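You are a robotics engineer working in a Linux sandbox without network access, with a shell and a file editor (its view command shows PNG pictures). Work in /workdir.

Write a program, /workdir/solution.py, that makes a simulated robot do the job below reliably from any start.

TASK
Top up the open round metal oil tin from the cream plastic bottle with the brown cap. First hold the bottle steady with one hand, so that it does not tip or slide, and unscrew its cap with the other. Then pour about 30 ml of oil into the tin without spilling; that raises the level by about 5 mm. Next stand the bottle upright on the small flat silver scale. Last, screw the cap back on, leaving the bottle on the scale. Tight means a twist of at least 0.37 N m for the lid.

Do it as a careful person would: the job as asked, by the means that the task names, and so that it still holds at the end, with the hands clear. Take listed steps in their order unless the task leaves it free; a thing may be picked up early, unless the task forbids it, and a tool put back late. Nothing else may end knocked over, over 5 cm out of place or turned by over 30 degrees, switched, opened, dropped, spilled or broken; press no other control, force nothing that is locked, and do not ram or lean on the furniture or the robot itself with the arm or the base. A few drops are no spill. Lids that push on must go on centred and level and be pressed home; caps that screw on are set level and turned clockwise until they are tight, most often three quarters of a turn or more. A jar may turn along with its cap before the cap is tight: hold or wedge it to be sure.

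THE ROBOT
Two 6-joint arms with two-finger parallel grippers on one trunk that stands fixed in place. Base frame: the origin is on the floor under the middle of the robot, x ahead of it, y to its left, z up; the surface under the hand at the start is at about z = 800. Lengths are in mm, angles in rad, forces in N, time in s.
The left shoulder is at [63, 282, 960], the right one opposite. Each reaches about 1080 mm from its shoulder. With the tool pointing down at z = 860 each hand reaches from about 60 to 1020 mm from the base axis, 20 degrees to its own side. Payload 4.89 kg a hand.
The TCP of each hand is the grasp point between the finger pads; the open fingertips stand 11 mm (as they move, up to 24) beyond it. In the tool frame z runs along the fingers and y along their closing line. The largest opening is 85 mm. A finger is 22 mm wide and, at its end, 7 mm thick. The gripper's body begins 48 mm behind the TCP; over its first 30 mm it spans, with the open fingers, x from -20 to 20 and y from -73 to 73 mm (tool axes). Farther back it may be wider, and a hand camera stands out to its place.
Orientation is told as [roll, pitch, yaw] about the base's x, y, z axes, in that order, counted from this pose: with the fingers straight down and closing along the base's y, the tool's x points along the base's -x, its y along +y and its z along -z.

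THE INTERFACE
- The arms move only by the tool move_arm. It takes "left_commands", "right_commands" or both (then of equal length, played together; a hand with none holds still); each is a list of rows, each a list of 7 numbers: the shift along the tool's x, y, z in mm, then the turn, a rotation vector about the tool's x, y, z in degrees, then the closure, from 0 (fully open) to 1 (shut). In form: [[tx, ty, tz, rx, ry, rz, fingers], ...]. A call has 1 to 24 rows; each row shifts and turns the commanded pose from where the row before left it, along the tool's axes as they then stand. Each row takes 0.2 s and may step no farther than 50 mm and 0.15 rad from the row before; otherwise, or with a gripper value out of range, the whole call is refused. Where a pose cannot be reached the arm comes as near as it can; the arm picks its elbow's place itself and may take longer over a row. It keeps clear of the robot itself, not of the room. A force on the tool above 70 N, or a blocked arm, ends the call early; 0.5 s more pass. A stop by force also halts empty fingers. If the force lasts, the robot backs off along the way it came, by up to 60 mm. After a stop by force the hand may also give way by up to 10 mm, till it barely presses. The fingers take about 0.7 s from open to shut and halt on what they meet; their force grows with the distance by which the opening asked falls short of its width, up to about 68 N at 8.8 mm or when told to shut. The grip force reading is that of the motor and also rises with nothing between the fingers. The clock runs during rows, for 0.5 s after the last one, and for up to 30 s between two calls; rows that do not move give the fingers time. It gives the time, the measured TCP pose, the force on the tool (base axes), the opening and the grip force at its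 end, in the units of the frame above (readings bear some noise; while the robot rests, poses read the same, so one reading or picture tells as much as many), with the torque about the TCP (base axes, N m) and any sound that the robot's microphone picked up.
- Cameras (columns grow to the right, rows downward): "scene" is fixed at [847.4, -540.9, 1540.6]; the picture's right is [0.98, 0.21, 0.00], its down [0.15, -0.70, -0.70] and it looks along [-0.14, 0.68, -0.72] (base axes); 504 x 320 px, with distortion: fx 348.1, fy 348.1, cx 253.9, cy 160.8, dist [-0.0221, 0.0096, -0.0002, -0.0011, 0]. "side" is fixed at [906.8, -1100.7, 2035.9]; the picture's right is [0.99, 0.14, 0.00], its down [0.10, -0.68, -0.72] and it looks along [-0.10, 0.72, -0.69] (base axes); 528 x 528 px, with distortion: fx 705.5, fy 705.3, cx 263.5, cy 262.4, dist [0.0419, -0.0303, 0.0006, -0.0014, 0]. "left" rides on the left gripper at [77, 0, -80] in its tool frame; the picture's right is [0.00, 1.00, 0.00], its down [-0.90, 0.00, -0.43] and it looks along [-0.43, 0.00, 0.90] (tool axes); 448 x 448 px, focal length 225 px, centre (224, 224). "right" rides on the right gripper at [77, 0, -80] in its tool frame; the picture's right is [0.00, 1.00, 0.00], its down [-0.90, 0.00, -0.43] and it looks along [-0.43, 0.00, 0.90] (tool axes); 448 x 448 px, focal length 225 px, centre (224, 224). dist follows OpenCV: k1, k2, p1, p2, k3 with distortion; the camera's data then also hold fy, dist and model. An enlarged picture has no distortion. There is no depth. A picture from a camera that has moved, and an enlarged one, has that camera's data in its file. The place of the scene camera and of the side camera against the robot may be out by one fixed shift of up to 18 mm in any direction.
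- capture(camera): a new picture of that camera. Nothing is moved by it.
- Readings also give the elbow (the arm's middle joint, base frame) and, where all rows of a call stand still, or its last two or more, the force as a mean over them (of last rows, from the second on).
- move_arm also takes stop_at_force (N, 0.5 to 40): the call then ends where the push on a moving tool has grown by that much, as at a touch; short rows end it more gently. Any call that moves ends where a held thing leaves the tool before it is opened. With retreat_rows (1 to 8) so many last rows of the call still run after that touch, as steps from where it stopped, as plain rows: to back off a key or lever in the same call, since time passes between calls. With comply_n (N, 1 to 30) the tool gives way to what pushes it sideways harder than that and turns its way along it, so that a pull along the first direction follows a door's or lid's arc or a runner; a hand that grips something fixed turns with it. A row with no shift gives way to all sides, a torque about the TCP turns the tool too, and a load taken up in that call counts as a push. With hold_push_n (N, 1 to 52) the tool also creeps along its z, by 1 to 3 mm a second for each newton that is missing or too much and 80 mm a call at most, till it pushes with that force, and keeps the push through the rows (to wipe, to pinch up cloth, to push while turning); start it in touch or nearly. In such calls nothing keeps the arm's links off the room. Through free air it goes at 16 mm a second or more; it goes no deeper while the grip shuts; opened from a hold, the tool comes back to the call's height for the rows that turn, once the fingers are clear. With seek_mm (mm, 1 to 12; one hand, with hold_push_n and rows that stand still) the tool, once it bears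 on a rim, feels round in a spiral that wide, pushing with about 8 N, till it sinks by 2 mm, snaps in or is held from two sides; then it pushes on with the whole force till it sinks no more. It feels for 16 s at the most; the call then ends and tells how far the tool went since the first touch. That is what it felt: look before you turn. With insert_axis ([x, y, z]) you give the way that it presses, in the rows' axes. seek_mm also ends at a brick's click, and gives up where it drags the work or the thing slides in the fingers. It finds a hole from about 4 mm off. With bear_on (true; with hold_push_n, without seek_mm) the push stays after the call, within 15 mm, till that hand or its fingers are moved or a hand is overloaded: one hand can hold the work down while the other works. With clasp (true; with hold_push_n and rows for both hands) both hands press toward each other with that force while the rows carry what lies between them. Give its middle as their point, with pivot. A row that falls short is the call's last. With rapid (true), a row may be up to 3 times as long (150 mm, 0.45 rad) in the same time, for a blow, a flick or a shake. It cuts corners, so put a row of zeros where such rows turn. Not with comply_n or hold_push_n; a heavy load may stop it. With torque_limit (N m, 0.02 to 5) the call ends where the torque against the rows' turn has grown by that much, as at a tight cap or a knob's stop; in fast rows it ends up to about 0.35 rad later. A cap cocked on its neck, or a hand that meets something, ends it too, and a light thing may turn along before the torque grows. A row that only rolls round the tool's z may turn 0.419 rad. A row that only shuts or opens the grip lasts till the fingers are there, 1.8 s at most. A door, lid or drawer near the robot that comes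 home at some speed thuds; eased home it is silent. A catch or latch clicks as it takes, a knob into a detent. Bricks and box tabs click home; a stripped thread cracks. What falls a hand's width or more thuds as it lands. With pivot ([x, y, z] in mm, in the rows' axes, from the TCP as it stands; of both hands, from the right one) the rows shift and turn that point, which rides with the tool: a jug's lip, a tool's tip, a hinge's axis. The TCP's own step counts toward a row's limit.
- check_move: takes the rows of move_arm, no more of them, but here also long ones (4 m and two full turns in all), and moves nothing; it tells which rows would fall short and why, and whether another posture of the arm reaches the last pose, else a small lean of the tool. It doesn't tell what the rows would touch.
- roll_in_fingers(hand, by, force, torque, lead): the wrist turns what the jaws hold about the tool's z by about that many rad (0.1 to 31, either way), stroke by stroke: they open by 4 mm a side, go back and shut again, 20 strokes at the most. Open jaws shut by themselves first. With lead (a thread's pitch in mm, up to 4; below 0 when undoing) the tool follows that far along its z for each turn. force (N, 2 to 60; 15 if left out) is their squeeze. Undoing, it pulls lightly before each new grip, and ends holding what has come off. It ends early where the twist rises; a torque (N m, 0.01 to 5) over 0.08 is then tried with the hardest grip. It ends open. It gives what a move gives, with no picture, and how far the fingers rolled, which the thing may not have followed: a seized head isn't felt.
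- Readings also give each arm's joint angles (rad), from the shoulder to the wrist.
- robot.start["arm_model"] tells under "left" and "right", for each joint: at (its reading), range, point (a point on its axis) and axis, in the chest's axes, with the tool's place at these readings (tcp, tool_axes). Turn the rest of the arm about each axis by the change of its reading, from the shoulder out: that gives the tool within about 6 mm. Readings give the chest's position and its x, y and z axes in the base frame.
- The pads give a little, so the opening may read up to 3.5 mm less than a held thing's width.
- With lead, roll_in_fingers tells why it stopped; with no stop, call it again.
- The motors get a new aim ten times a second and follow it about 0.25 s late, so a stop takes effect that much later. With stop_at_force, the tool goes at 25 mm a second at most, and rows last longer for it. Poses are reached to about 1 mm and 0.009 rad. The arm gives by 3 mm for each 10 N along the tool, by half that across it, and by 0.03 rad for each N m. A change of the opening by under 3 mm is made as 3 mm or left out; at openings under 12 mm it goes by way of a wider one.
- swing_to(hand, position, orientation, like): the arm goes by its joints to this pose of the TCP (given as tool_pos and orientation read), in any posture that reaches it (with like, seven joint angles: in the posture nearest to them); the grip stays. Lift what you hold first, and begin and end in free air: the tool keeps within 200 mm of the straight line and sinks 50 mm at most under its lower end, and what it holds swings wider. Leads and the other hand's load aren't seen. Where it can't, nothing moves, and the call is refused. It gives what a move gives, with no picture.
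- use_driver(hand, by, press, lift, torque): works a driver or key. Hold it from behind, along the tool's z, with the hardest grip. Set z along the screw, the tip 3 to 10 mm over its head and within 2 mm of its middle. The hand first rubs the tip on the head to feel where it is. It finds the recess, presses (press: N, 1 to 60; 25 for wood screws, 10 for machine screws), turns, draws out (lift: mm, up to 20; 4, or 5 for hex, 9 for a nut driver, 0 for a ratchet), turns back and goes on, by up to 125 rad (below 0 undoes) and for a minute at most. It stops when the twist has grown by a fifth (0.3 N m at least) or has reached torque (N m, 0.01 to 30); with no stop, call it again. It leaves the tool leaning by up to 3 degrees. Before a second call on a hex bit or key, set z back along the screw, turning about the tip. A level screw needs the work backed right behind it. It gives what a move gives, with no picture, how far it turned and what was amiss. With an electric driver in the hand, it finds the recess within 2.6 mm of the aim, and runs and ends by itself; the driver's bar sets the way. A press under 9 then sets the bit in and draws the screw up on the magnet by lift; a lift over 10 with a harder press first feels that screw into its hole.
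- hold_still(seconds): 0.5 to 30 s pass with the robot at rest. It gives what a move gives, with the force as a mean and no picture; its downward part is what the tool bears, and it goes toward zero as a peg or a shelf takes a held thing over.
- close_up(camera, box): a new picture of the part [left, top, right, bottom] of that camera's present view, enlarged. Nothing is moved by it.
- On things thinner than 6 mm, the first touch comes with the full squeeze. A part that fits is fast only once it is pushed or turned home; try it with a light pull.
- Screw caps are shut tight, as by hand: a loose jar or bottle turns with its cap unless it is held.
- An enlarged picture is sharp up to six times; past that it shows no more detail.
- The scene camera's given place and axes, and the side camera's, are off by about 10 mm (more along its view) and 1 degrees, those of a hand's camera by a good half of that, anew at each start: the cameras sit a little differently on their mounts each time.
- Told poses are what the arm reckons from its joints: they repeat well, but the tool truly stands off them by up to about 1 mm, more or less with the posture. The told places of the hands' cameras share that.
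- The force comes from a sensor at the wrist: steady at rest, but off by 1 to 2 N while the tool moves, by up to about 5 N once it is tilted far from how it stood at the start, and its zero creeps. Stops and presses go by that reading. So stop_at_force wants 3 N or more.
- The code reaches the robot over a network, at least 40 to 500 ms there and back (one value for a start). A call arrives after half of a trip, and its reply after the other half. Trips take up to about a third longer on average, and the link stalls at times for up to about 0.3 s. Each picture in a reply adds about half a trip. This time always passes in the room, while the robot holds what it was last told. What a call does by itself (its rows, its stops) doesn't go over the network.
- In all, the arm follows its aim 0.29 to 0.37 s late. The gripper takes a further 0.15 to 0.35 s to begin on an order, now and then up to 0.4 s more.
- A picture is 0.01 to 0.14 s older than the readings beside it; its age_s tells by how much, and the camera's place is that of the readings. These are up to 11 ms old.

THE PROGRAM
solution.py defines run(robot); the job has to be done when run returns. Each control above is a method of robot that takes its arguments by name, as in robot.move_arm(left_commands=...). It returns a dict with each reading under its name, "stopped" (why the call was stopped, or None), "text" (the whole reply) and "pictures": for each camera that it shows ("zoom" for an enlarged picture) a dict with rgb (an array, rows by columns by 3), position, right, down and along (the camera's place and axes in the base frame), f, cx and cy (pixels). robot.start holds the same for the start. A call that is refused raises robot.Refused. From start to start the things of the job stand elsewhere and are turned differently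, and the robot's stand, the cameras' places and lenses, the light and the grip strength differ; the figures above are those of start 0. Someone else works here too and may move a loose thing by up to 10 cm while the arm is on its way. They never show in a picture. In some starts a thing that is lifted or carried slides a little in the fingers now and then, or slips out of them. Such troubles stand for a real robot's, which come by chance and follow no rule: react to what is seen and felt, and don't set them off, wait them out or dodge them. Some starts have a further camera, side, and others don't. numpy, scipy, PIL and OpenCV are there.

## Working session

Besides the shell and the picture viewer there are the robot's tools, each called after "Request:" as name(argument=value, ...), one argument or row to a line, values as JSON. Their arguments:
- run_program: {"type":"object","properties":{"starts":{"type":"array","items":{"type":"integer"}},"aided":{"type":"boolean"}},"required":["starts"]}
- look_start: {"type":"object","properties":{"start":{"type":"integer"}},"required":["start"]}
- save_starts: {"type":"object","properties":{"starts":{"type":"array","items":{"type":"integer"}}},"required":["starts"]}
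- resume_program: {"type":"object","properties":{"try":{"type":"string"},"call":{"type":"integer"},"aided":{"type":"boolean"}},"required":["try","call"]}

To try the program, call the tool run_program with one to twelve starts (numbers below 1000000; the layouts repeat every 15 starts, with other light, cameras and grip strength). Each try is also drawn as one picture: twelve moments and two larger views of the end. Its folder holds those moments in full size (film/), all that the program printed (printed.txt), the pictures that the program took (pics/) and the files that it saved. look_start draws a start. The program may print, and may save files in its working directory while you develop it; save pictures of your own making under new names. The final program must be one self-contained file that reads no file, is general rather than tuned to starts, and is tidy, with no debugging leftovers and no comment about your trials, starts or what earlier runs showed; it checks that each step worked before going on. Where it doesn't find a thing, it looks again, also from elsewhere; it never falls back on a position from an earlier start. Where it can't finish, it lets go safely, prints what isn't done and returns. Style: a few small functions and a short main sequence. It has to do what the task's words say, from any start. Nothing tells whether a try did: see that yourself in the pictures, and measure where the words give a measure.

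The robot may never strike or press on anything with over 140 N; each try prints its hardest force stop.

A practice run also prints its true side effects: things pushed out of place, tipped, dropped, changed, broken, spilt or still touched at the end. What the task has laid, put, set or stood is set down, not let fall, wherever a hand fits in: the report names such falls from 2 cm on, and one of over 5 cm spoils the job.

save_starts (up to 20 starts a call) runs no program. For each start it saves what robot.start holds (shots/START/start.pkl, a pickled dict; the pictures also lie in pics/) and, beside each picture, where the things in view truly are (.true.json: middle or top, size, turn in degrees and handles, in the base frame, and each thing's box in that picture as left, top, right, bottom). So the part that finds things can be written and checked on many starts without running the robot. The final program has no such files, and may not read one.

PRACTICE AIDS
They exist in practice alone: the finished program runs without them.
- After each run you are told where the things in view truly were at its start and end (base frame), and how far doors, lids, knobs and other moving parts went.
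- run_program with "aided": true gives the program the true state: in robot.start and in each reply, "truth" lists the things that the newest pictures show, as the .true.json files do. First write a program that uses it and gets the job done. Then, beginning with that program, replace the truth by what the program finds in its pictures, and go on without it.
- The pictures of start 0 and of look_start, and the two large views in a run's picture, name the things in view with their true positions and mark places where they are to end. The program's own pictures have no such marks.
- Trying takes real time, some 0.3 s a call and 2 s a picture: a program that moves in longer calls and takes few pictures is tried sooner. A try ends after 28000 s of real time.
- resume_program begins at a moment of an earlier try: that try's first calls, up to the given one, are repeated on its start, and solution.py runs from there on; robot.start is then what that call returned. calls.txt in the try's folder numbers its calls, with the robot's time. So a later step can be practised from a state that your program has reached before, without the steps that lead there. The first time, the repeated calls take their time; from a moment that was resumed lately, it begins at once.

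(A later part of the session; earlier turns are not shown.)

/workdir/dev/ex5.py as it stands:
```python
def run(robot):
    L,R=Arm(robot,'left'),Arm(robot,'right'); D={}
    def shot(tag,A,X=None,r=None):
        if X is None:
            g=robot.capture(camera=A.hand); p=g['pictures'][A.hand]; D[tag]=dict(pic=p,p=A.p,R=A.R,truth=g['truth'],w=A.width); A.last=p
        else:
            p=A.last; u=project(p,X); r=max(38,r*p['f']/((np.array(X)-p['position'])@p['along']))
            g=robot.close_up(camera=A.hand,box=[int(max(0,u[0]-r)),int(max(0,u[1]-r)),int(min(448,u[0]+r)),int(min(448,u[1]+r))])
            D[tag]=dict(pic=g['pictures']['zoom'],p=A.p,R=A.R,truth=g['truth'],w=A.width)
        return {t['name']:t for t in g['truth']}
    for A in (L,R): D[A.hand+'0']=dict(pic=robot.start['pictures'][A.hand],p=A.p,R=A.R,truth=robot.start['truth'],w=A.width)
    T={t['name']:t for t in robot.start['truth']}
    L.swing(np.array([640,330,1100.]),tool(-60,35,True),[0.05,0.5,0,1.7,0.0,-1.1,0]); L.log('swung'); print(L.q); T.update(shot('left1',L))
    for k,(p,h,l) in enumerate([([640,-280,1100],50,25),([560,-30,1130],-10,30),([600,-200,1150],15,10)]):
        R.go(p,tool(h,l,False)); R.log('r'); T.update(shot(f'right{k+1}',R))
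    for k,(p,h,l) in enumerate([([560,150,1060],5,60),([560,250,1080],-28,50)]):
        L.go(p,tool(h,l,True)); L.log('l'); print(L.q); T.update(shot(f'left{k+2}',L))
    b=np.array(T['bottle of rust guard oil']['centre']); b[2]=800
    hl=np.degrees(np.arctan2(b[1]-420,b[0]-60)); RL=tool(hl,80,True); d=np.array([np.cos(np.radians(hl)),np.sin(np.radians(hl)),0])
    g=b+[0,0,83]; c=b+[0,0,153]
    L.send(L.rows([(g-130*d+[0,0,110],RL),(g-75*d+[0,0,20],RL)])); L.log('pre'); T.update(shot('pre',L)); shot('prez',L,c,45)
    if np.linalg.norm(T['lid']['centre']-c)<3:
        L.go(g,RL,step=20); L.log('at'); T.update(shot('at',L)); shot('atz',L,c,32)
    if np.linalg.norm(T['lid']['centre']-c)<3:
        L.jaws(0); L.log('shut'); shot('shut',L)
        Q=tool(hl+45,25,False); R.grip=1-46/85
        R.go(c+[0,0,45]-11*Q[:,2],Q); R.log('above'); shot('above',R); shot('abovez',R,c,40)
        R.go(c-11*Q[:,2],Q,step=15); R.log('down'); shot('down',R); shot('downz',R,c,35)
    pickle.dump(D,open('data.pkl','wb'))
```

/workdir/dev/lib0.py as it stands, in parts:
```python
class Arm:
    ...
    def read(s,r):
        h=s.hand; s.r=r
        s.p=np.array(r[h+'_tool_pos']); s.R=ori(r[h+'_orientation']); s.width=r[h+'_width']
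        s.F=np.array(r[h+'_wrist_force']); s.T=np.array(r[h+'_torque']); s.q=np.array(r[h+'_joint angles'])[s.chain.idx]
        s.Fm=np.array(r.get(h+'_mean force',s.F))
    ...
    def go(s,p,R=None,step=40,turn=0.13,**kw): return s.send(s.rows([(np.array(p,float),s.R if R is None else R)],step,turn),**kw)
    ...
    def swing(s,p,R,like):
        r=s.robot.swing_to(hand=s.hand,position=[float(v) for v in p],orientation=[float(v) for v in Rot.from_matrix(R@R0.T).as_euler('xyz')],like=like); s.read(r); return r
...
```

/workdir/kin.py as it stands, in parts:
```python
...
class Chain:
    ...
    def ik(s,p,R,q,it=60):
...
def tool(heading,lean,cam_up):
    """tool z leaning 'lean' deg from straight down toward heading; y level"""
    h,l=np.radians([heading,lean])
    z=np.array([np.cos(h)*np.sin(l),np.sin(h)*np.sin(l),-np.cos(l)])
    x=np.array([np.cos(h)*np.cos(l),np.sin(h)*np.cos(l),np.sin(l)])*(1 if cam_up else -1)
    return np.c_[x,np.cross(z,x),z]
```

Request:
run_program(
  starts=[0,1,2,3,4,5],
  aided=true,
)

```text
start 0: the program ran to its end; ended at 26 s after 26 calls; force stops 0; side effects: none; picture: runs/007_start0/film.png
truly, at the start (base frame, mm): bottle of rust guard oil middle [812.0, 137.0, 879.0], turned 17.0 degrees; open oil tin middle [977.0, 118.0, 820.0], turned 131.0 degrees; small parts scale pan top [953.0, -100.0, 818.0], turned -90.0 degrees; lid middle [812.0, 137.0, 953.0], turned 17.0 degrees; cleaning sponge middle [640.0, -180.0, 816.0]; steel parts tray middle [550.0, 145.0, 817.0], turned -90.0 degrees; round boring tool bit middle [527.0, -15.0, 806.0], turned -90.0 degrees; round boring tool bit middle [617.0, -15.0, 806.0], turned -90.0 degrees; spanner middle [793.0, -120.0, 804.0], turned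 -89.0 degrees; small parts scale tare button middle [849.0, -155.0, 819.0], slid to -0.0 (shut 0.0, open 2.0)
truly, at the end (base frame, mm): bottle of rust guard oil middle [812.0, 137.0, 879.0], turned 17.0 degrees; open oil tin middle [977.0, 118.0, 820.0], turned 131.0 degrees; small parts scale pan top [953.0, -100.0, 818.0], turned -90.0 degrees; lid middle [812.0, 137.0, 953.0], turned 17.0 degrees; steel parts tray middle [561.0, 141.0, 817.0], turned -90.0 degrees; round boring tool bit middle [617.0, -15.0, 806.0], turned -90.0 degrees; spanner middle [793.0, -120.0, 804.0], turned -89.0 degrees; small parts scale middle [935.0, -100.0, 809.0], turned -90.0 degrees; round boring tool bit middle [527.0, -15.0, 806.0], turned -90.0 degrees; small parts scale tare button middle [849.0, -155.0, 819.0], slid to -0.0 (shut 0.0, open 2.0); cleaning sponge middle [640.0, -180.0, 816.0]
truly, parts that move: small parts scale tare button slides from 0 (shut) to 2 (open) mm: -0 at the start, -0 to -0 on the way, -0 at the end
swung t=3.0 left p=[ 640.4  329.8 1099.9] F=[-1.   1.4  2.9] Fm=[-1.   1.4  2.9] T=[ 0.01 -0.01  0.04] w=85.2 g=0.1
[-0.32  0.04  1.79  1.96  0.97  1.81]
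r t=5.4 right p=[ 640.  -280.2 1100.1] F=[-1.3 -0.5  0.8] Fm=[-1.3 -0.5  0.8] T=[ 0.   -0.14 -0.04] w=85.2 g=0.0
r t=8.1 right p=[ 560.8  -29.7 1130.4] F=[-1.3 -0.8  0.2] Fm=[-1.3 -0.8  0.2] T=[ 0.06 -0.12  0.07] w=85.2 g=0.0
r t=9.9 right p=[ 600.3 -199.8 1148.9] F=[-0.1  0.5 -0.1] Fm=[-0.1  0.5 -0.1] T=[-0.08  0.01 -0.01] w=85.2 g=0.0
  extra {'left hand out of reach, approached as far as the arm can': 'row 8 (row 8: joint 6 at its end (1 is at the shoulder); short by 15.0 mm and 0.087 rad)'}
l t=12.4 left p=[ 582.   199.3 1071. ] F=[-3.   1.7  3.1] Fm=[-3.   1.7  3.1] T=[-0.1   0.16 -0.15] w=85.2 g=0.1
[ 0.15 -0.01  2.28  3.2   1.55  3.06]
l t=14.0 left p=[ 560.1  249.8 1080.3] F=[-1.3  0.6  3.1] Fm=[-1.3  0.6  3.1] T=[0.09 0.22 0.01] w=85.2 g=0.1
[-0.15 -0.2   2.33  2.9   1.09  2.69]
  stopped: stopped in row 8 (left hand): the arm was blocked (forearm on something outside); the commanded pose is now the measured one
pre t=16.4 left p=[719.1 173.8 949. ] F=[-2.6  1.4  5.9] Fm=[-2.6  1.4  5.9] T=[ 0.24  0.76 -0.08] w=85.2 g=0.0
  stopped: stopped in row 3 (left hand): the arm was blocked (forearm on something outside); the commanded pose is now the measured one
at t=18.4 left p=[727.8 171.3 963.5] F=[-4.1  1.3  4.9] Fm=[-4.1  1.3  4.9] T=[ 0.19  0.6  -0.01] w=85.2 g=0.1
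  extra {'hardest press of base, trunk or arm so far': '67 N', 'stops so far': 2}
shut t=20.4 left p=[727.8 171.3 963.4] F=[-3.8  1.   4.5] Fm=[-3.74  1.14  4.61] T=[0.18 0.57 0.03] w=0.0 g=48.9
  extra {'hardest press of base, trunk or arm so far': '67 N', 'stops so far': 2}
above t=23.6 right p=[ 808.   134.6 1006.6] F=[-0.8 -0.1  0. ] Fm=[-0.8 -0.1  0. ] T=[-0.01 -0.11  0.  ] w=46.4 g=0.0
  extra {'hardest press of base, trunk or arm so far': '67 N', 'stops so far': 2}
down t=25.2 right p=[807.8 134.4 963.1] F=[-0.4 -0.9  0.6] Fm=[-0.4 -0.9  0.6] T=[0.06 0.   0.04] w=46.4 g=0.0

start 1: the program ran to its end; ended at 32 s after 26 calls; force stops 0; side effects: parts tray is still touched; picture: runs/007_start1/film.png
truly, at the start (base frame, mm): bottle of rust guard oil middle [767.0, 81.0, 879.0], turned 151.0 degrees; open oil tin middle [954.0, 126.0, 820.0], turned -102.0 degrees; small parts scale pan top [903.0, -100.0, 818.0], turned -90.0 degrees; cleaning sponge middle [590.0, -180.0, 816.0]; lid middle [767.0, 81.0, 953.0], turned 151.0 degrees; round boring tool bit middle [567.0, -15.0, 806.0], turned -90.0 degrees; steel parts tray middle [500.0, 145.0, 817.0], turned -90.0 degrees; round boring tool bit middle [477.0, -15.0, 806.0], turned -90.0 degrees; spanner middle [743.0, -120.0, 804.0], turned -89.0 degrees; small parts scale tare button middle [799.0, -155.0, 819.0], slid to -0.0 (shut 0.0, open 2.0)
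truly, at the end (base frame, mm): bottle of rust guard oil middle [767.0, 81.0, 879.0], turned 151.0 degrees; open oil tin middle [954.0, 126.0, 820.0], turned -102.0 degrees; small parts scale pan top [903.0, -100.0, 818.0], turned -90.0 degrees; lid middle [767.0, 81.0, 953.0], turned 151.0 degrees; round boring tool bit middle [567.0, -15.0, 806.0], turned -90.0 degrees; steel parts tray middle [504.0, 144.0, 817.0], turned -90.0 degrees; spanner middle [743.0, -120.0, 804.0], turned -89.0 degrees; small parts scale middle [885.0, -100.0, 809.0], turned -90.0 degrees; small parts scale tare button middle [799.0, -155.0, 819.0], slid to -0.0 (shut 0.0, open 2.0); round boring tool bit middle [477.0, -15.0, 806.0], turned -90.0 degrees; cleaning sponge middle [590.0, -180.0, 816.0]
truly, parts that move: small parts scale tare button slides from 0 (shut) to 2 (open) mm: -0 at the start, -0 to -0 on the way, -0 at the end
swung t=2.8 left p=[ 640.   329.9 1100.3] F=[ 0.2  1.6 -0.4] Fm=[ 0.2  1.6 -0.4] T=[-0.18 -0.07 -0.11] w=85.0 g=0.0
[-0.32  0.04  1.79  1.96  0.98  1.81]
r t=5.5 right p=[ 640.1 -280.4 1099.8] F=[-0.2  0.3 -0.1] Fm=[-0.2  0.3 -0.1] T=[-0.04 -0.03 -0.04] w=85.0 g=0.1
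r t=8.4 right p=[ 560.4  -29.3 1130.1] F=[-2.  -0.3 -1.5] Fm=[-2.  -0.3 -1.5] T=[ 0.05 -0.4   0.05] w=85.0 g=0.0
r t=10.6 right p=[ 600.6 -200.1 1149.3] F=[-0.5  0.1 -0.3] Fm=[-0.5  0.1 -0.3] T=[ 0.01 -0.09  0.  ] w=85.0 g=0.0
  extra {'left hand out of reach, approached as far as the arm can': 'row 8 (row 8: joint 6 at its end (1 is at the shoulder); short by 14.0 mm and 0.087 rad)'}
l t=13.3 left p=[ 581.7  199.3 1071.4] F=[1.1 2.3 0.5] Fm=[1.1 2.3 0.5] T=[-0.18  0.11 -0.31] w=85.0 g=0.0
[ 0.14 -0.02  2.28  3.2   1.54  3.06]
l t=15.0 left p=[ 559.4  249.7 1079.5] F=[ 1.   2.  -0.8] Fm=[ 1.   2.  -0.8] T=[-0.2  -0.06 -0.29] w=85.0 g=0.0
[-0.15 -0.2   2.34  2.91  1.1   2.7 ]
  stopped: stopped in row 8 (left hand): the arm was blocked (forearm on something outside); the commanded pose is now the measured one
pre t=18.6 left p=[678.  124.4 959.4] F=[0.9 3.6 0.1] Fm=[0.9 3.6 0.1] T=[-0.06 -0.05 -0.55] w=85.0 g=0.1
  stopped: stopped in row 3 (left hand): the arm was blocked (forearm on something outside); the commanded pose is now the measured one
at t=20.7 left p=[695.4 115.9 945.5] F=[1.3 3.7 0.5] Fm=[1.3 3.7 0.5] T=[-0.03  0.03 -0.59] w=85.0 g=0.1
  extra {'the left forearm leant on something, up to 7 N': '', 'hardest press of base, trunk or arm so far': '43 N', 'stops so far': 2}
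shut t=24.1 left p=[695.6 115.9 945.4] F=[1.3 3.8 0.3] Fm=[1.16 3.62 0.47] T=[-0.05  0.   -0.6 ] w=0.0 g=57.4
  extra {'the left forearm leant on something, up to 4 N': '', 'hardest press of base, trunk or arm so far': '43 N', 'stops so far': 2}
above t=27.9 right p=[ 762.    80.2 1010.1] F=[-1.3  0.  -0.9] Fm=[-1.3  0.  -0.9] T=[ 0.03 -0.25 -0.06] w=46.4 g=0.1
  extra {'hardest press of base, trunk or arm so far': '43 N', 'stops so far': 2}
down t=31.0 right p=[762.   79.6 962.8] F=[-1.1  0.4 -0.3] Fm=[-1.1  0.4 -0.3] T=[-0.03 -0.2  -0.05] w=46.4 g=0.0

start 2: the program ran to its end; ended at 27 s after 26 calls; force stops 0; side effects: none; picture: runs/007_start2/film.png
truly, at the start (base frame, mm): bottle of rust guard oil middle [753.0, 194.0, 879.0], turned 131.0 degrees; open oil tin middle [870.0, 76.0, 820.0], turned 76.0 degrees; small parts scale pan top [903.0, -100.0, 818.0], turned -90.0 degrees; lid middle [753.0, 194.0, 953.0], turned 131.0 degrees; cleaning sponge middle [590.0, -180.0, 816.0]; round boring tool bit middle [567.0, -15.0, 806.0], turned -90.0 degrees; round boring tool bit middle [477.0, -15.0, 806.0], turned -90.0 degrees; steel parts tray middle [500.0, 145.0, 817.0], turned -90.0 degrees; spanner middle [743.0, -120.0, 804.0], turned -89.0 degrees; small parts scale tare button middle [799.0, -155.0, 819.0], slid to -0.0 (shut 0.0, open 2.0)
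truly, at the end (base frame, mm): bottle of rust guard oil middle [753.0, 194.0, 879.0], turned 131.0 degrees; open oil tin middle [870.0, 76.0, 820.0], turned 76.0 degrees; small parts scale pan top [903.0, -100.0, 818.0], turned -90.0 degrees; lid middle [753.0, 194.0, 953.0], turned 131.0 degrees; steel parts tray middle [500.0, 145.0, 817.0], turned -90.0 degrees; round boring tool bit middle [567.0, -15.0, 806.0], turned -90.0 degrees; round boring tool bit middle [477.0, -15.0, 806.0], turned -90.0 degrees; small parts scale middle [885.0, -100.0, 809.0], turned -90.0 degrees; spanner middle [743.0, -120.0, 804.0], turned -89.0 degrees; small parts scale tare button middle [799.0, -155.0, 819.0], slid to -0.0 (shut 0.0, open 2.0); cleaning sponge middle [590.0, -180.0, 816.0]
truly, parts that move: small parts scale tare button slides from 0 (shut) to 2 (open) mm: -0 at the start, -0 to -0 on the way, -0 at the end
swung t=3.0 left p=[ 640.   330.2 1100.3] F=[1.1 1.  0.9] Fm=[1.1 1.  0.9] T=[-0.04  0.15 -0.09] w=85.3 g=0.1
[-0.33  0.04  1.79  1.97  0.97  1.81]
r t=5.4 right p=[ 640.  -280.3 1100.3] F=[-0.9  0.   1.2] Fm=[-0.9  0.   1.2] T=[-0.02 -0.05 -0.04] w=85.3 g=0.1
r t=7.9 right p=[ 559.9  -29.9 1129.3] F=[ 0.  -0.1  2.1] Fm=[ 0.  -0.1  2.1] T=[ 0.03  0.17 -0.01] w=85.3 g=0.1
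r t=9.7 right p=[ 600.7 -199.8 1148.9] F=[-0.7  0.3  1. ] Fm=[-0.7  0.3  1. ] T=[-0.06 -0.06 -0.02] w=85.3 g=0.1
  extra {'left hand out of reach, approached as far as the arm can': 'row 8 (row 8: joint 6 at its end (1 is at the shoulder); short by 14.0 mm and 0.087 rad)'}
l t=12.1 left p=[ 581.9  198.7 1070.4] F=[0.5 1.3 0.2] Fm=[0.5 1.3 0.2] T=[-0.06  0.02 -0.15] w=85.3 g=0.1
[ 0.15 -0.01  2.28  3.21  1.55  3.06]
l t=13.4 left p=[ 560.1  250.2 1080.6] F=[0.9 0.4 0.2] Fm=[0.9 0.4 0.2] T=[ 0.03  0.04 -0.07] w=85.3 g=0.1
[-0.16 -0.2   2.33  2.89  1.09  2.69]
  stopped: stopped in row 8 (left hand): the arm was blocked; the commanded pose is now the measured one
pre t=15.9 left p=[677.6 220.5 911.3] F=[0.3 0.9 1.2] Fm=[0.3 0.9 1.2] T=[ 0.11  0.11 -0.1 ] w=85.3 g=0.0
  stopped: stopped in row 2 (left hand): the arm was blocked (forearm on something outside); the commanded pose is now the measured one
at t=17.8 left p=[681.7 220.4 922.9] F=[-0.1  1.4  0.3] Fm=[-0.1  1.4  0.3] T=[ 0.06 -0.01 -0.17] w=85.3 g=0.1
  extra {'hardest press of base, trunk or arm so far': '46 N', 'stops so far': 2}
shut t=20.0 left p=[681.7 220.5 922.9] F=[-0.1  1.4  0.4] Fm=[-0.01  1.41  0.38] T=[ 0.06 -0.01 -0.17] w=0.0 g=58.9
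  extra {'hardest press of base, trunk or arm so far': '46 N', 'stops so far': 2}
above t=23.9 right p=[ 750.2  191.1 1008. ] F=[-0.5 -0.4  1.3] Fm=[-0.5 -0.4  1.3] T=[ 0.    0.02 -0.02] w=46.3 g=0.1
  extra {'hardest press of base, trunk or arm so far': '46 N', 'stops so far': 2}
down t=26.4 right p=[748.3 192.5 962.3] F=[-0.3 -0.4  2.3] Fm=[-0.3 -0.4  2.3] T=[-0.01  0.09 -0.01] w=46.3 g=0.0

start 3: the program ran to its end; ended at 35 s after 26 calls; force stops 0; side effects: none; picture: runs/007_start3/film.png
truly, at the start (base frame, mm): bottle of rust guard oil middle [620.0, -144.0, 879.0], turned 25.0 degrees; open oil tin middle [810.0, 184.0, 820.0], turned 55.0 degrees; small parts scale pan top [903.0, -150.0, 818.0], turned -90.0 degrees; lid middle [620.0, -144.0, 953.0], turned 25.0 degrees; steel parts tray middle [500.0, 95.0, 817.0], turned -90.0 degrees; cleaning sponge middle [590.0, -230.0, 816.0]; round boring tool bit middle [567.0, -65.0, 806.0], turned -90.0 degrees; round boring tool bit middle [477.0, -65.0, 806.0], turned -90.0 degrees; oiling brush middle [550.0, -550.0, 808.0], turned -90.0 degrees; spanner middle [743.0, -170.0, 804.0], turned -89.0 degrees
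truly, at the end (base frame, mm): bottle of rust guard oil middle [620.0, -144.0, 879.0], turned 25.0 degrees; open oil tin middle [810.0, 184.0, 820.0], turned 55.0 degrees; small parts scale pan top [903.0, -150.0, 818.0], turned -90.0 degrees; lid middle [620.0, -144.0, 953.0], turned 25.0 degrees; round boring tool bit middle [567.0, -65.0, 806.0], turned -90.0 degrees; cleaning sponge middle [590.0, -230.0, 816.0]; round boring tool bit middle [477.0, -65.0, 806.0], turned -90.0 degrees; spanner middle [743.0, -170.0, 804.0], turned -89.0 degrees; steel parts tray middle [521.0, 75.0, 817.0], turned -91.0 degrees; small parts scale tare button middle [799.0, -205.0, 819.0], slid to -0.0 (shut 0.0, open 2.0); small parts scale middle [885.0, -150.0, 809.0], turned -90.0 degrees; nozzle of the short torch neck middle [760.0, -533.0, 809.0], turned -148.0 degrees; oiling brush middle [550.0, -550.0, 808.0], turned -90.0 degrees
truly, parts that move: small parts scale tare button slides from 0 (shut) to 2 (open) mm: -0 at the start, -0 to -0 on the way, -0 at the end
swung t=2.9 left p=[ 640.3  329.7 1100.5] F=[ 1.2 -0.6 -0.3] Fm=[ 1.2 -0.6 -0.3] T=[ 0.06  0.13 -0.06] w=85.3 g=0.1
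[-0.33  0.04  1.79  1.97  0.97  1.81]
r t=6.1 right p=[ 640.  -279.9 1099.2] F=[-2.8  0.6  0.2] Fm=[-2.8  0.6  0.2] T=[-0.09 -0.33 -0.16] w=85.3 g=0.0
r t=9.4 right p=[ 560.3  -30.3 1130.9] F=[-0.4  1.5  0.5] Fm=[-0.4  1.5  0.5] T=[-0.19 -0.03 -0.12] w=85.3 g=0.1
r t=12.1 right p=[ 600.2 -199.9 1149.2] F=[-0.5  0.7  0.1] Fm=[-0.5  0.7  0.1] T=[-0.11 -0.07 -0.03] w=85.3 g=0.0
  extra {'left hand out of reach, approached as far as the arm can': 'row 8 (row 8: joint 6 at its end (1 is at the shoulder); short by 14.0 mm and 0.087 rad)'}
l t=15.2 left p=[ 580.4  198.8 1070.3] F=[ 0.9 -2.   0.3] Fm=[ 0.9 -2.   0.3] T=[0.19 0.11 0.21] w=85.3 g=0.0
[ 0.15 -0.01  2.28  3.21  1.56  3.06]
l t=17.3 left p=[ 560.3  250.3 1079.9] F=[ 1.2 -2.7  0.2] Fm=[ 1.2 -2.7  0.2] T=[0.3  0.14 0.2 ] w=85.3 g=0.2
[-0.16 -0.2   2.34  2.9   1.08  2.69]
  stopped: stopped in row 11 (left hand): the arm was blocked (forearm on something outside); the commanded pose is now the measured one
pre t=21.8 left p=[552.7 -69.5 961.5] F=[ 0.9 -2.1  0. ] Fm=[ 0.9 -2.1  0. ] T=[0.1  0.05 0.1 ] w=85.3 g=0.1
  stopped: stopped in row 4 (left hand): the arm was blocked (forearm on something outside); the commanded pose is now the measured one
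at t=25.2 left p=[571.3 -85.3 963.8] F=[ 1.1 -1.7 -0.1] Fm=[ 1.1 -1.7 -0.1] T=[0.06 0.04 0.06] w=85.3 g=0.0
  extra {'hardest press of base, trunk or arm so far': '73 N', 'stops so far': 2}
shut t=28.5 left p=[571.3 -85.3 963.8] F=[ 0.9 -1.7 -0.3] Fm=[ 1.03 -1.8  -0.19] T=[0.04 0.02 0.08] w=0.0 g=32.8
  extra {'hardest press of base, trunk or arm so far': '73 N', 'stops so far': 2}
above t=30.8 right p=[ 615.2 -143.7 1008.5] F=[-0.8  1.7  0.5] Fm=[-0.8  1.7  0.5] T=[-0.23 -0.1  -0.11] w=46.3 g=0.1
  extra {'hardest press of base, trunk or arm so far': '73 N', 'stops so far': 2}
down t=33.6 right p=[ 615.3 -144.1  962. ] F=[-0.9  1.2  0.6] Fm=[-0.9  1.2  0.6] T=[-0.17 -0.08 -0.09] w=46.3 g=0.0

start 4: the program ran to its end; ended at 27 s after 26 calls; force stops 0; side effects: parts tray is still touched; picture: runs/007_start4/film.png
truly, at the start (base frame, mm): bottle of rust guard oil middle [809.0, 127.0, 879.0], turned 141.0 degrees; open oil tin middle [813.0, 241.0, 820.0], turned 85.0 degrees; small parts scale pan top [903.0, -100.0, 818.0], turned -90.0 degrees; lid middle [809.0, 127.0, 953.0], turned 141.0 degrees; steel parts tray middle [500.0, 145.0, 817.0], turned -90.0 degrees; round boring tool bit middle [477.0, -15.0, 806.0], turned -90.0 degrees; cleaning sponge middle [590.0, -180.0, 816.0]; round boring tool bit middle [567.0, -15.0, 806.0], turned -90.0 degrees
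truly, at the end (base frame, mm): bottle of rust guard oil middle [809.0, 127.0, 879.0], turned 141.0 degrees; open oil tin middle [813.0, 241.0, 820.0], turned 85.0 degrees; small parts scale pan top [903.0, -100.0, 818.0], turned -90.0 degrees; lid middle [809.0, 127.0, 953.0], turned 141.0 degrees; steel parts tray middle [505.0, 143.0, 817.0], turned -90.0 degrees; round boring tool bit middle [567.0, -15.0, 806.0], turned -90.0 degrees; small parts scale middle [885.0, -100.0, 809.0], turned -90.0 degrees; spanner middle [743.0, -120.0, 804.0], turned -89.0 degrees; small parts scale tare button middle [799.0, -155.0, 819.0], slid to -0.0 (shut 0.0, open 2.0); round boring tool bit middle [477.0, -15.0, 806.0], turned -90.0 degrees; cleaning sponge middle [590.0, -180.0, 816.0]
truly, parts that move: small parts scale tare button slides from 0 (shut) to 2 (open) mm: -0 at the start, -0 to -0 on the way, -0 at the end
swung t=3.1 left p=[ 640.3  330.  1100.2] F=[0.8 0.7 1.6] Fm=[0.8 0.7 1.6] T=[ 0.04  0.15 -0.09] w=85.1 g=0.0
[-0.32  0.04  1.79  1.97  0.98  1.81]
r t=5.6 right p=[ 640.2 -280.4 1099.9] F=[-0.1  0.4 -0.8] Fm=[-0.1  0.4 -0.8] T=[ 0.   -0.07  0.  ] w=85.1 g=0.1
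r t=8.4 right p=[ 560.3  -29.4 1129.2] F=[-0.6 -0.7 -0.8] Fm=[-0.6 -0.7 -0.8] T=[ 0.07 -0.17  0.12] w=85.1 g=0.0
r t=10.6 right p=[ 600.8 -199.9 1150.5] F=[-0.6 -0.4 -0.6] Fm=[-0.6 -0.4 -0.6] T=[ 0.03 -0.1   0.03] w=85.1 g=0.0
  extra {'left hand out of reach, approached as far as the arm can': 'row 8 (row 8: joint 6 at its end (1 is at the shoulder); short by 14.0 mm and 0.087 rad)'}
l t=13.1 left p=[ 581.   199.  1070.4] F=[3.8 0.3 3.3] Fm=[3.8 0.3 3.3] T=[ 0.01  0.69 -0.07] w=85.1 g=0.0
[ 0.15 -0.01  2.29  3.21  1.55  3.06]
l t=14.7 left p=[ 559.8  249.1 1080.1] F=[2.9 0.5 3. ] Fm=[2.9 0.5 3. ] T=[ 0.09  0.56 -0.18] w=85.1 g=0.1
[-0.15 -0.2   2.33  2.9   1.09  2.7 ]
  stopped: stopped in row 8 (left hand): the arm was blocked (forearm on something outside); the commanded pose is now the measured one
pre t=17.9 left p=[717.4 165.2 960.5] F=[5.7 0.6 3.6] Fm=[5.7 0.6 3.6] T=[ 0.1   0.61 -0.35] w=85.1 g=0.0
  stopped: stopped in row 4 (left hand): the arm was blocked (forearm on something outside); the commanded pose is now the measured one
at t=19.5 left p=[734.6 158.8 948.2] F=[5.4 0.3 3.9] Fm=[5.4 0.3 3.9] T=[ 0.11  0.65 -0.29] w=85.1 g=0.0
  extra {'the left forearm leant on something, up to 20 N': '', 'hardest press of base, trunk or arm so far': '33 N', 'stops so far': 2}
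shut t=21.6 left p=[734.2 158.7 949.2] F=[5.4 0.4 4.2] Fm=[5.47 0.37 4.03] T=[ 0.13  0.68 -0.3 ] w=0.0 g=58.9
  extra {'the left forearm leant on something, up to 20 N': '', 'hardest press of base, trunk or arm so far': '33 N', 'stops so far': 2}
above t=24.9 right p=[ 804.1  124.7 1006.5] F=[-0.8 -0.6 -0.1] Fm=[-0.8 -0.6 -0.1] T=[ 0.1  -0.14  0.05] w=46.4 g=0.0
  extra {'the left forearm leant on something, up to 18 N': '', 'hardest press of base, trunk or arm so far': '33 N', 'stops so far': 2}
down t=26.6 right p=[805.1 125.  963.6] F=[-0.3 -0.3 -0.2] Fm=[-0.3 -0.3 -0.2] T=[ 0.05 -0.07  0.06] w=46.4 g=0.1

start 5: the program ran to its end; ended at 33 s after 26 calls; force stops 0; side effects: parts tray is still touched; picture: runs/007_start5/film.png
truly, at the start (base frame, mm): bottle of rust guard oil middle [789.0, 53.0, 879.0], turned -107.0 degrees; open oil tin middle [942.0, 131.0, 820.0], turned 132.0 degrees; small parts scale pan top [953.0, -100.0, 818.0], turned -90.0 degrees; cleaning sponge middle [640.0, -180.0, 816.0]; round boring tool bit middle [527.0, -15.0, 806.0], turned -90.0 degrees; lid middle [789.0, 53.0, 953.0], turned -107.0 degrees; round boring tool bit middle [617.0, -15.0, 806.0], turned -90.0 degrees; steel parts tray middle [550.0, 145.0, 817.0], turned -90.0 degrees; spanner middle [793.0, -120.0, 804.0], turned -89.0 degrees
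truly, at the end (base frame, mm): bottle of rust guard oil middle [789.0, 53.0, 879.0], turned -107.0 degrees; open oil tin middle [942.0, 131.0, 820.0], turned 132.0 degrees; small parts scale pan top [953.0, -100.0, 818.0], turned -90.0 degrees; lid middle [789.0, 53.0, 953.0], turned -107.0 degrees; round boring tool bit middle [617.0, -15.0, 806.0], turned -90.0 degrees; steel parts tray middle [551.0, 145.0, 817.0], turned -90.0 degrees; spanner middle [793.0, -120.0, 804.0], turned -89.0 degrees; small parts scale tare button middle [849.0, -155.0, 819.0], slid to -0.0 (shut 0.0, open 2.0); round boring tool bit middle [527.0, -15.0, 806.0], turned -90.0 degrees; small parts scale middle [935.0, -100.0, 809.0], turned -90.0 degrees; cleaning sponge middle [640.0, -180.0, 816.0]
truly, parts that move: small parts scale tare button slides from 0 (shut) to 2 (open) mm: -0 at the start, -0 to -0 on the way, -0 at the end
swung t=2.9 left p=[ 639.8  330.2 1100.5] F=[-1.1  0.4 -0.2] Fm=[-1.1  0.4 -0.2] T=[-0.13 -0.14  0.11] w=85.2 g=0.0
[-0.33  0.04  1.79  1.97  0.97  1.81]
r t=5.8 right p=[ 640.3 -279.6 1100.5] F=[ 0.6 -0.5 -0.1] Fm=[ 0.6 -0.5 -0.1] T=[0.06 0.08 0.03] w=85.2 g=0.0
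r t=8.8 right p=[ 558.7  -30.2 1128.8] F=[ 0.9  0.2 -1.2] Fm=[ 0.9  0.2 -1.2] T=[-0.04  0.04 -0.01] w=85.2 g=0.0
r t=11.1 right p=[ 599.8 -200.3 1150.1] F=[ 0.5  0.3 -1. ] Fm=[ 0.5  0.3 -1. ] T=[-0.04  0.06 -0.01] w=85.2 g=0.1
  extra {'left hand out of reach, approached as far as the arm can': 'row 8 (row 8: joint 6 at its end (1 is at the shoulder); short by 14.0 mm and 0.087 rad)'}
l t=14.0 left p=[ 581.5  199.  1069.4] F=[ 0.1  0.7 -1.3] Fm=[ 0.1  0.7 -1.3] T=[-0.1  -0.11 -0.09] w=85.2 g=0.0
[ 0.15 -0.01  2.28  3.21  1.55  3.06]
l t=15.8 left p=[ 559.7  249.5 1080.6] F=[-0.7  0.2 -1.6] Fm=[-0.7  0.2 -1.6] T=[-0.16 -0.21  0.06] w=85.2 g=0.1
[-0.15 -0.2   2.33  2.9   1.09  2.69]
  stopped: stopped in row 8 (left hand): the arm was blocked (forearm on something outside); the commanded pose is now the measured one
pre t=19.5 left p=[708.5  97.  951.1] F=[-1.1  0.3 -1.9] Fm=[-1.1  0.3 -1.9] T=[-0.19 -0.28  0.1 ] w=85.2 g=0.0
  stopped: stopped in row 5 (left hand): the arm was blocked (forearm on something outside); the commanded pose is now the measured one
at t=21.8 left p=[740.8  79.8 926.1] F=[-0.6  0.8 -1.8] Fm=[-0.6  0.8 -1.8] T=[-0.21 -0.24 -0.02] w=85.2 g=0.0
  extra {'the left forearm leant on something, up to 5 N': '', 'hardest press of base, trunk or arm so far': '36 N', 'stops so far': 2}
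shut t=24.6 left p=[740.9  79.8 926.1] F=[-0.9  0.6 -1.7] Fm=[-0.77  0.62 -1.75] T=[-0.21 -0.24  0.02] w=0.0 g=54.9
  extra {'hardest press of base, trunk or arm so far': '36 N', 'stops so far': 2}
above t=28.6 right p=[ 783.    51.4 1007.9] F=[ 0.3 -0.8 -0.6] Fm=[ 0.3 -0.8 -0.6] T=[0.1  0.01 0.04] w=46.5 g=0.1
  extra {'hardest press of base, trunk or arm so far': '36 N', 'stops so far': 2}
down t=31.8 right p=[784.4  52.8 962.4] F=[ 0.8 -0.7  0.6] Fm=[ 0.8 -0.7  0.6] T=[0.09 0.15 0.06] w=46.5 g=0.0
```

```bash
cd /workdir; cat > t1.py <<'E'
from kin import *
np.set_printoptions(precision=2,suppress=True,linewidth=200)
s=pickle.load(open('shots/0/start.pkl','rb'))
L=Chain(s,'left')
for p,h,l in [([640,330,1100],-60,35),([640,330,1100],-50,50),([640,330,1100],-45,55),([560,150,1060],5,60),([560,250,1080],-28,50),([560,250,1080],-28,45),([560,200,1080],-20,40),([600,300,1080],-50,65)]:
    q,e=L.ik(np.array(p),tool(h,l,True),[0,0.3,1.8,0.2,-1.1,0],200); print(p,h,l,q,round(e,1))
E
python3 t1.py; rm -rf runs/007*
```

```text
[640, 330, 1100] -60 35 [-0.32  0.5   1.12 -1.15 -0.97 -1.33] 90.3
[640, 330, 1100] -50 50 [-0.41  0.37  1.38 -1.06 -0.75 -1.13] 0.0
[640, 330, 1100] -45 55 [-0.42  0.3   1.47 -0.89 -0.7  -0.98] 0.0
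[560, 150, 1060] 5 60 [ 0.45  0.16  1.71 -0.29 -2.03  0.29] 0.0
[560, 250, 1080] -28 50 [-0.16  0.02  1.76 -0.6  -1.09 -0.45] 0.0
[560, 250, 1080] -28 45 [-0.13  0.06  1.69 -0.71 -1.15 -0.47] 0.0
[560, 200, 1080] -20 40 [ 0.09  0.13  1.57 -0.75 -1.41 -0.2 ] 0.0
[600, 300, 1080] -50 65 [-0.46  0.25  1.7  -0.72 -0.49 -1.05] 0.0
```

```bash
cd /workdir; python3 - <<'E'
s=open('dev/ex5.py').read()
a=s.index("    L.swing("); b=s.index("    b=np.array(T['bottle")
s=s[:a]+'''    R.go([640,-280,1100],tool(50,25,False)); T.update(shot('right1',R))
    p,Q=np.array([620,310,1070.]),tool(-48,58,True); q,e=L.chain.ik(p,Q,[0,0.3,1.8,0.2,-1.1,0],200)
    L.swing(p,Q,[float(v) for v in np.insert(q,2,0)]); assert np.abs(L.q-q).max()<0.1,(L.q,q); T.update(shot('left1',L))
    for k,(p,h,l) in enumerate([([560,-30,1130],-10,30),([600,-200,1150],15,10)]):
        R.go(p,tool(h,l,False)); T.update(shot(f'right{k+2}',R))
    for k,(p,h,l) in enumerate([([560,150,1060],5,62),([560,230,1080],-22,42)]):
        L.go(p,tool(h,l,True)); T.update(shot(f'left{k+2}',L))
'''+s[b:]
import re
s=re.sub(r" [LR]\.log\('\w+'\);","",s)
open('dev/ex5.py','w').write(s)
E
cat kin.py dev/lib0.py dev/ex5.py > solution.py
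```

```text
(no output)
```

Request:
run_program(
  starts=[0,3],
  aided=true,
)

```text
start 0: the program ran to its end; ended at 27 s after 26 calls; force stops 0; side effects: oil bottle is still touched; picture: runs/008_start0/film.png
truly, at the start (base frame, mm): bottle of rust guard oil middle [812.0, 137.0, 879.0], turned 17.0 degrees; open oil tin middle [977.0, 118.0, 820.0], turned 131.0 degrees; small parts scale pan top [953.0, -100.0, 818.0], turned -90.0 degrees; lid middle [812.0, 137.0, 953.0], turned 17.0 degrees; cleaning sponge middle [640.0, -180.0, 816.0]; steel parts tray middle [550.0, 145.0, 817.0], turned -90.0 degrees; round boring tool bit middle [527.0, -15.0, 806.0], turned -90.0 degrees; round boring tool bit middle [617.0, -15.0, 806.0], turned -90.0 degrees; spanner middle [793.0, -120.0, 804.0], turned -89.0 degrees; small parts scale tare button middle [849.0, -155.0, 819.0], slid to -0.0 (shut 0.0, open 2.0)
truly, at the end (base frame, mm): bottle of rust guard oil middle [812.0, 137.0, 879.0], turned 17.0 degrees; open oil tin middle [977.0, 118.0, 820.0], turned 131.0 degrees; small parts scale pan top [953.0, -100.0, 818.0], turned -90.0 degrees; lid middle [812.0, 137.0, 953.0], turned 17.0 degrees; round boring tool bit middle [617.0, -15.0, 806.0], turned -90.0 degrees; steel parts tray middle [550.0, 145.0, 817.0], turned -90.0 degrees; small parts scale middle [935.0, -100.0, 809.0], turned -90.0 degrees; spanner middle [793.0, -120.0, 804.0], turned -89.0 degrees; small parts scale tare button middle [849.0, -155.0, 819.0], slid to -0.0 (shut 0.0, open 2.0); round boring tool bit middle [527.0, -15.0, 806.0], turned -90.0 degrees; cleaning sponge middle [640.0, -180.0, 816.0]
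truly, parts that move: small parts scale tare button slides from 0 (shut) to 2 (open) mm: -0 at the start, -0 to -0 on the way, -0 at the end

start 3: the program ran to its end; ended at 35 s after 26 calls; force stops 0; side effects: oil bottle is still touched; picture: runs/008_start3/film.png
truly, at the start (base frame, mm): bottle of rust guard oil middle [620.0, -144.0, 879.0], turned 25.0 degrees; open oil tin middle [810.0, 184.0, 820.0], turned 55.0 degrees; small parts scale pan top [903.0, -150.0, 818.0], turned -90.0 degrees; lid middle [620.0, -144.0, 953.0], turned 25.0 degrees; steel parts tray middle [500.0, 95.0, 817.0], turned -90.0 degrees; cleaning sponge middle [590.0, -230.0, 816.0]; round boring tool bit middle [567.0, -65.0, 806.0], turned -90.0 degrees; round boring tool bit middle [477.0, -65.0, 806.0], turned -90.0 degrees; oiling brush middle [550.0, -550.0, 808.0], turned -90.0 degrees; spanner middle [743.0, -170.0, 804.0], turned -89.0 degrees
truly, at the end (base frame, mm): bottle of rust guard oil middle [621.0, -144.0, 879.0], turned 26.0 degrees; open oil tin middle [810.0, 184.0, 820.0], turned 55.0 degrees; small parts scale pan top [903.0, -150.0, 818.0], turned -90.0 degrees; lid middle [621.0, -144.0, 954.0], turned 26.0 degrees; cleaning sponge middle [590.0, -230.0, 816.0]; round boring tool bit middle [567.0, -65.0, 806.0], turned -90.0 degrees; spanner middle [743.0, -170.0, 804.0], turned -89.0 degrees; round boring tool bit middle [477.0, -65.0, 806.0], turned -90.0 degrees; small parts scale tare button middle [799.0, -205.0, 819.0], slid to -0.0 (shut 0.0, open 2.0); small parts scale middle [885.0, -150.0, 809.0], turned -90.0 degrees; steel parts tray middle [500.0, 95.0, 817.0], turned -90.0 degrees; nozzle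 of the short torch neck middle [760.0, -533.0, 809.0], turned -148.0 degrees; oiling brush middle [550.0, -550.0, 808.0], turned -90.0 degrees; nozzle of the long torch neck middle [746.0, -560.0, 809.0], turned -128.0 degrees
truly, parts that move: small parts scale tare button slides from 0 (shut) to 2 (open) mm: -0 at the start, -0 to -0 on the way, -0 at the end
```

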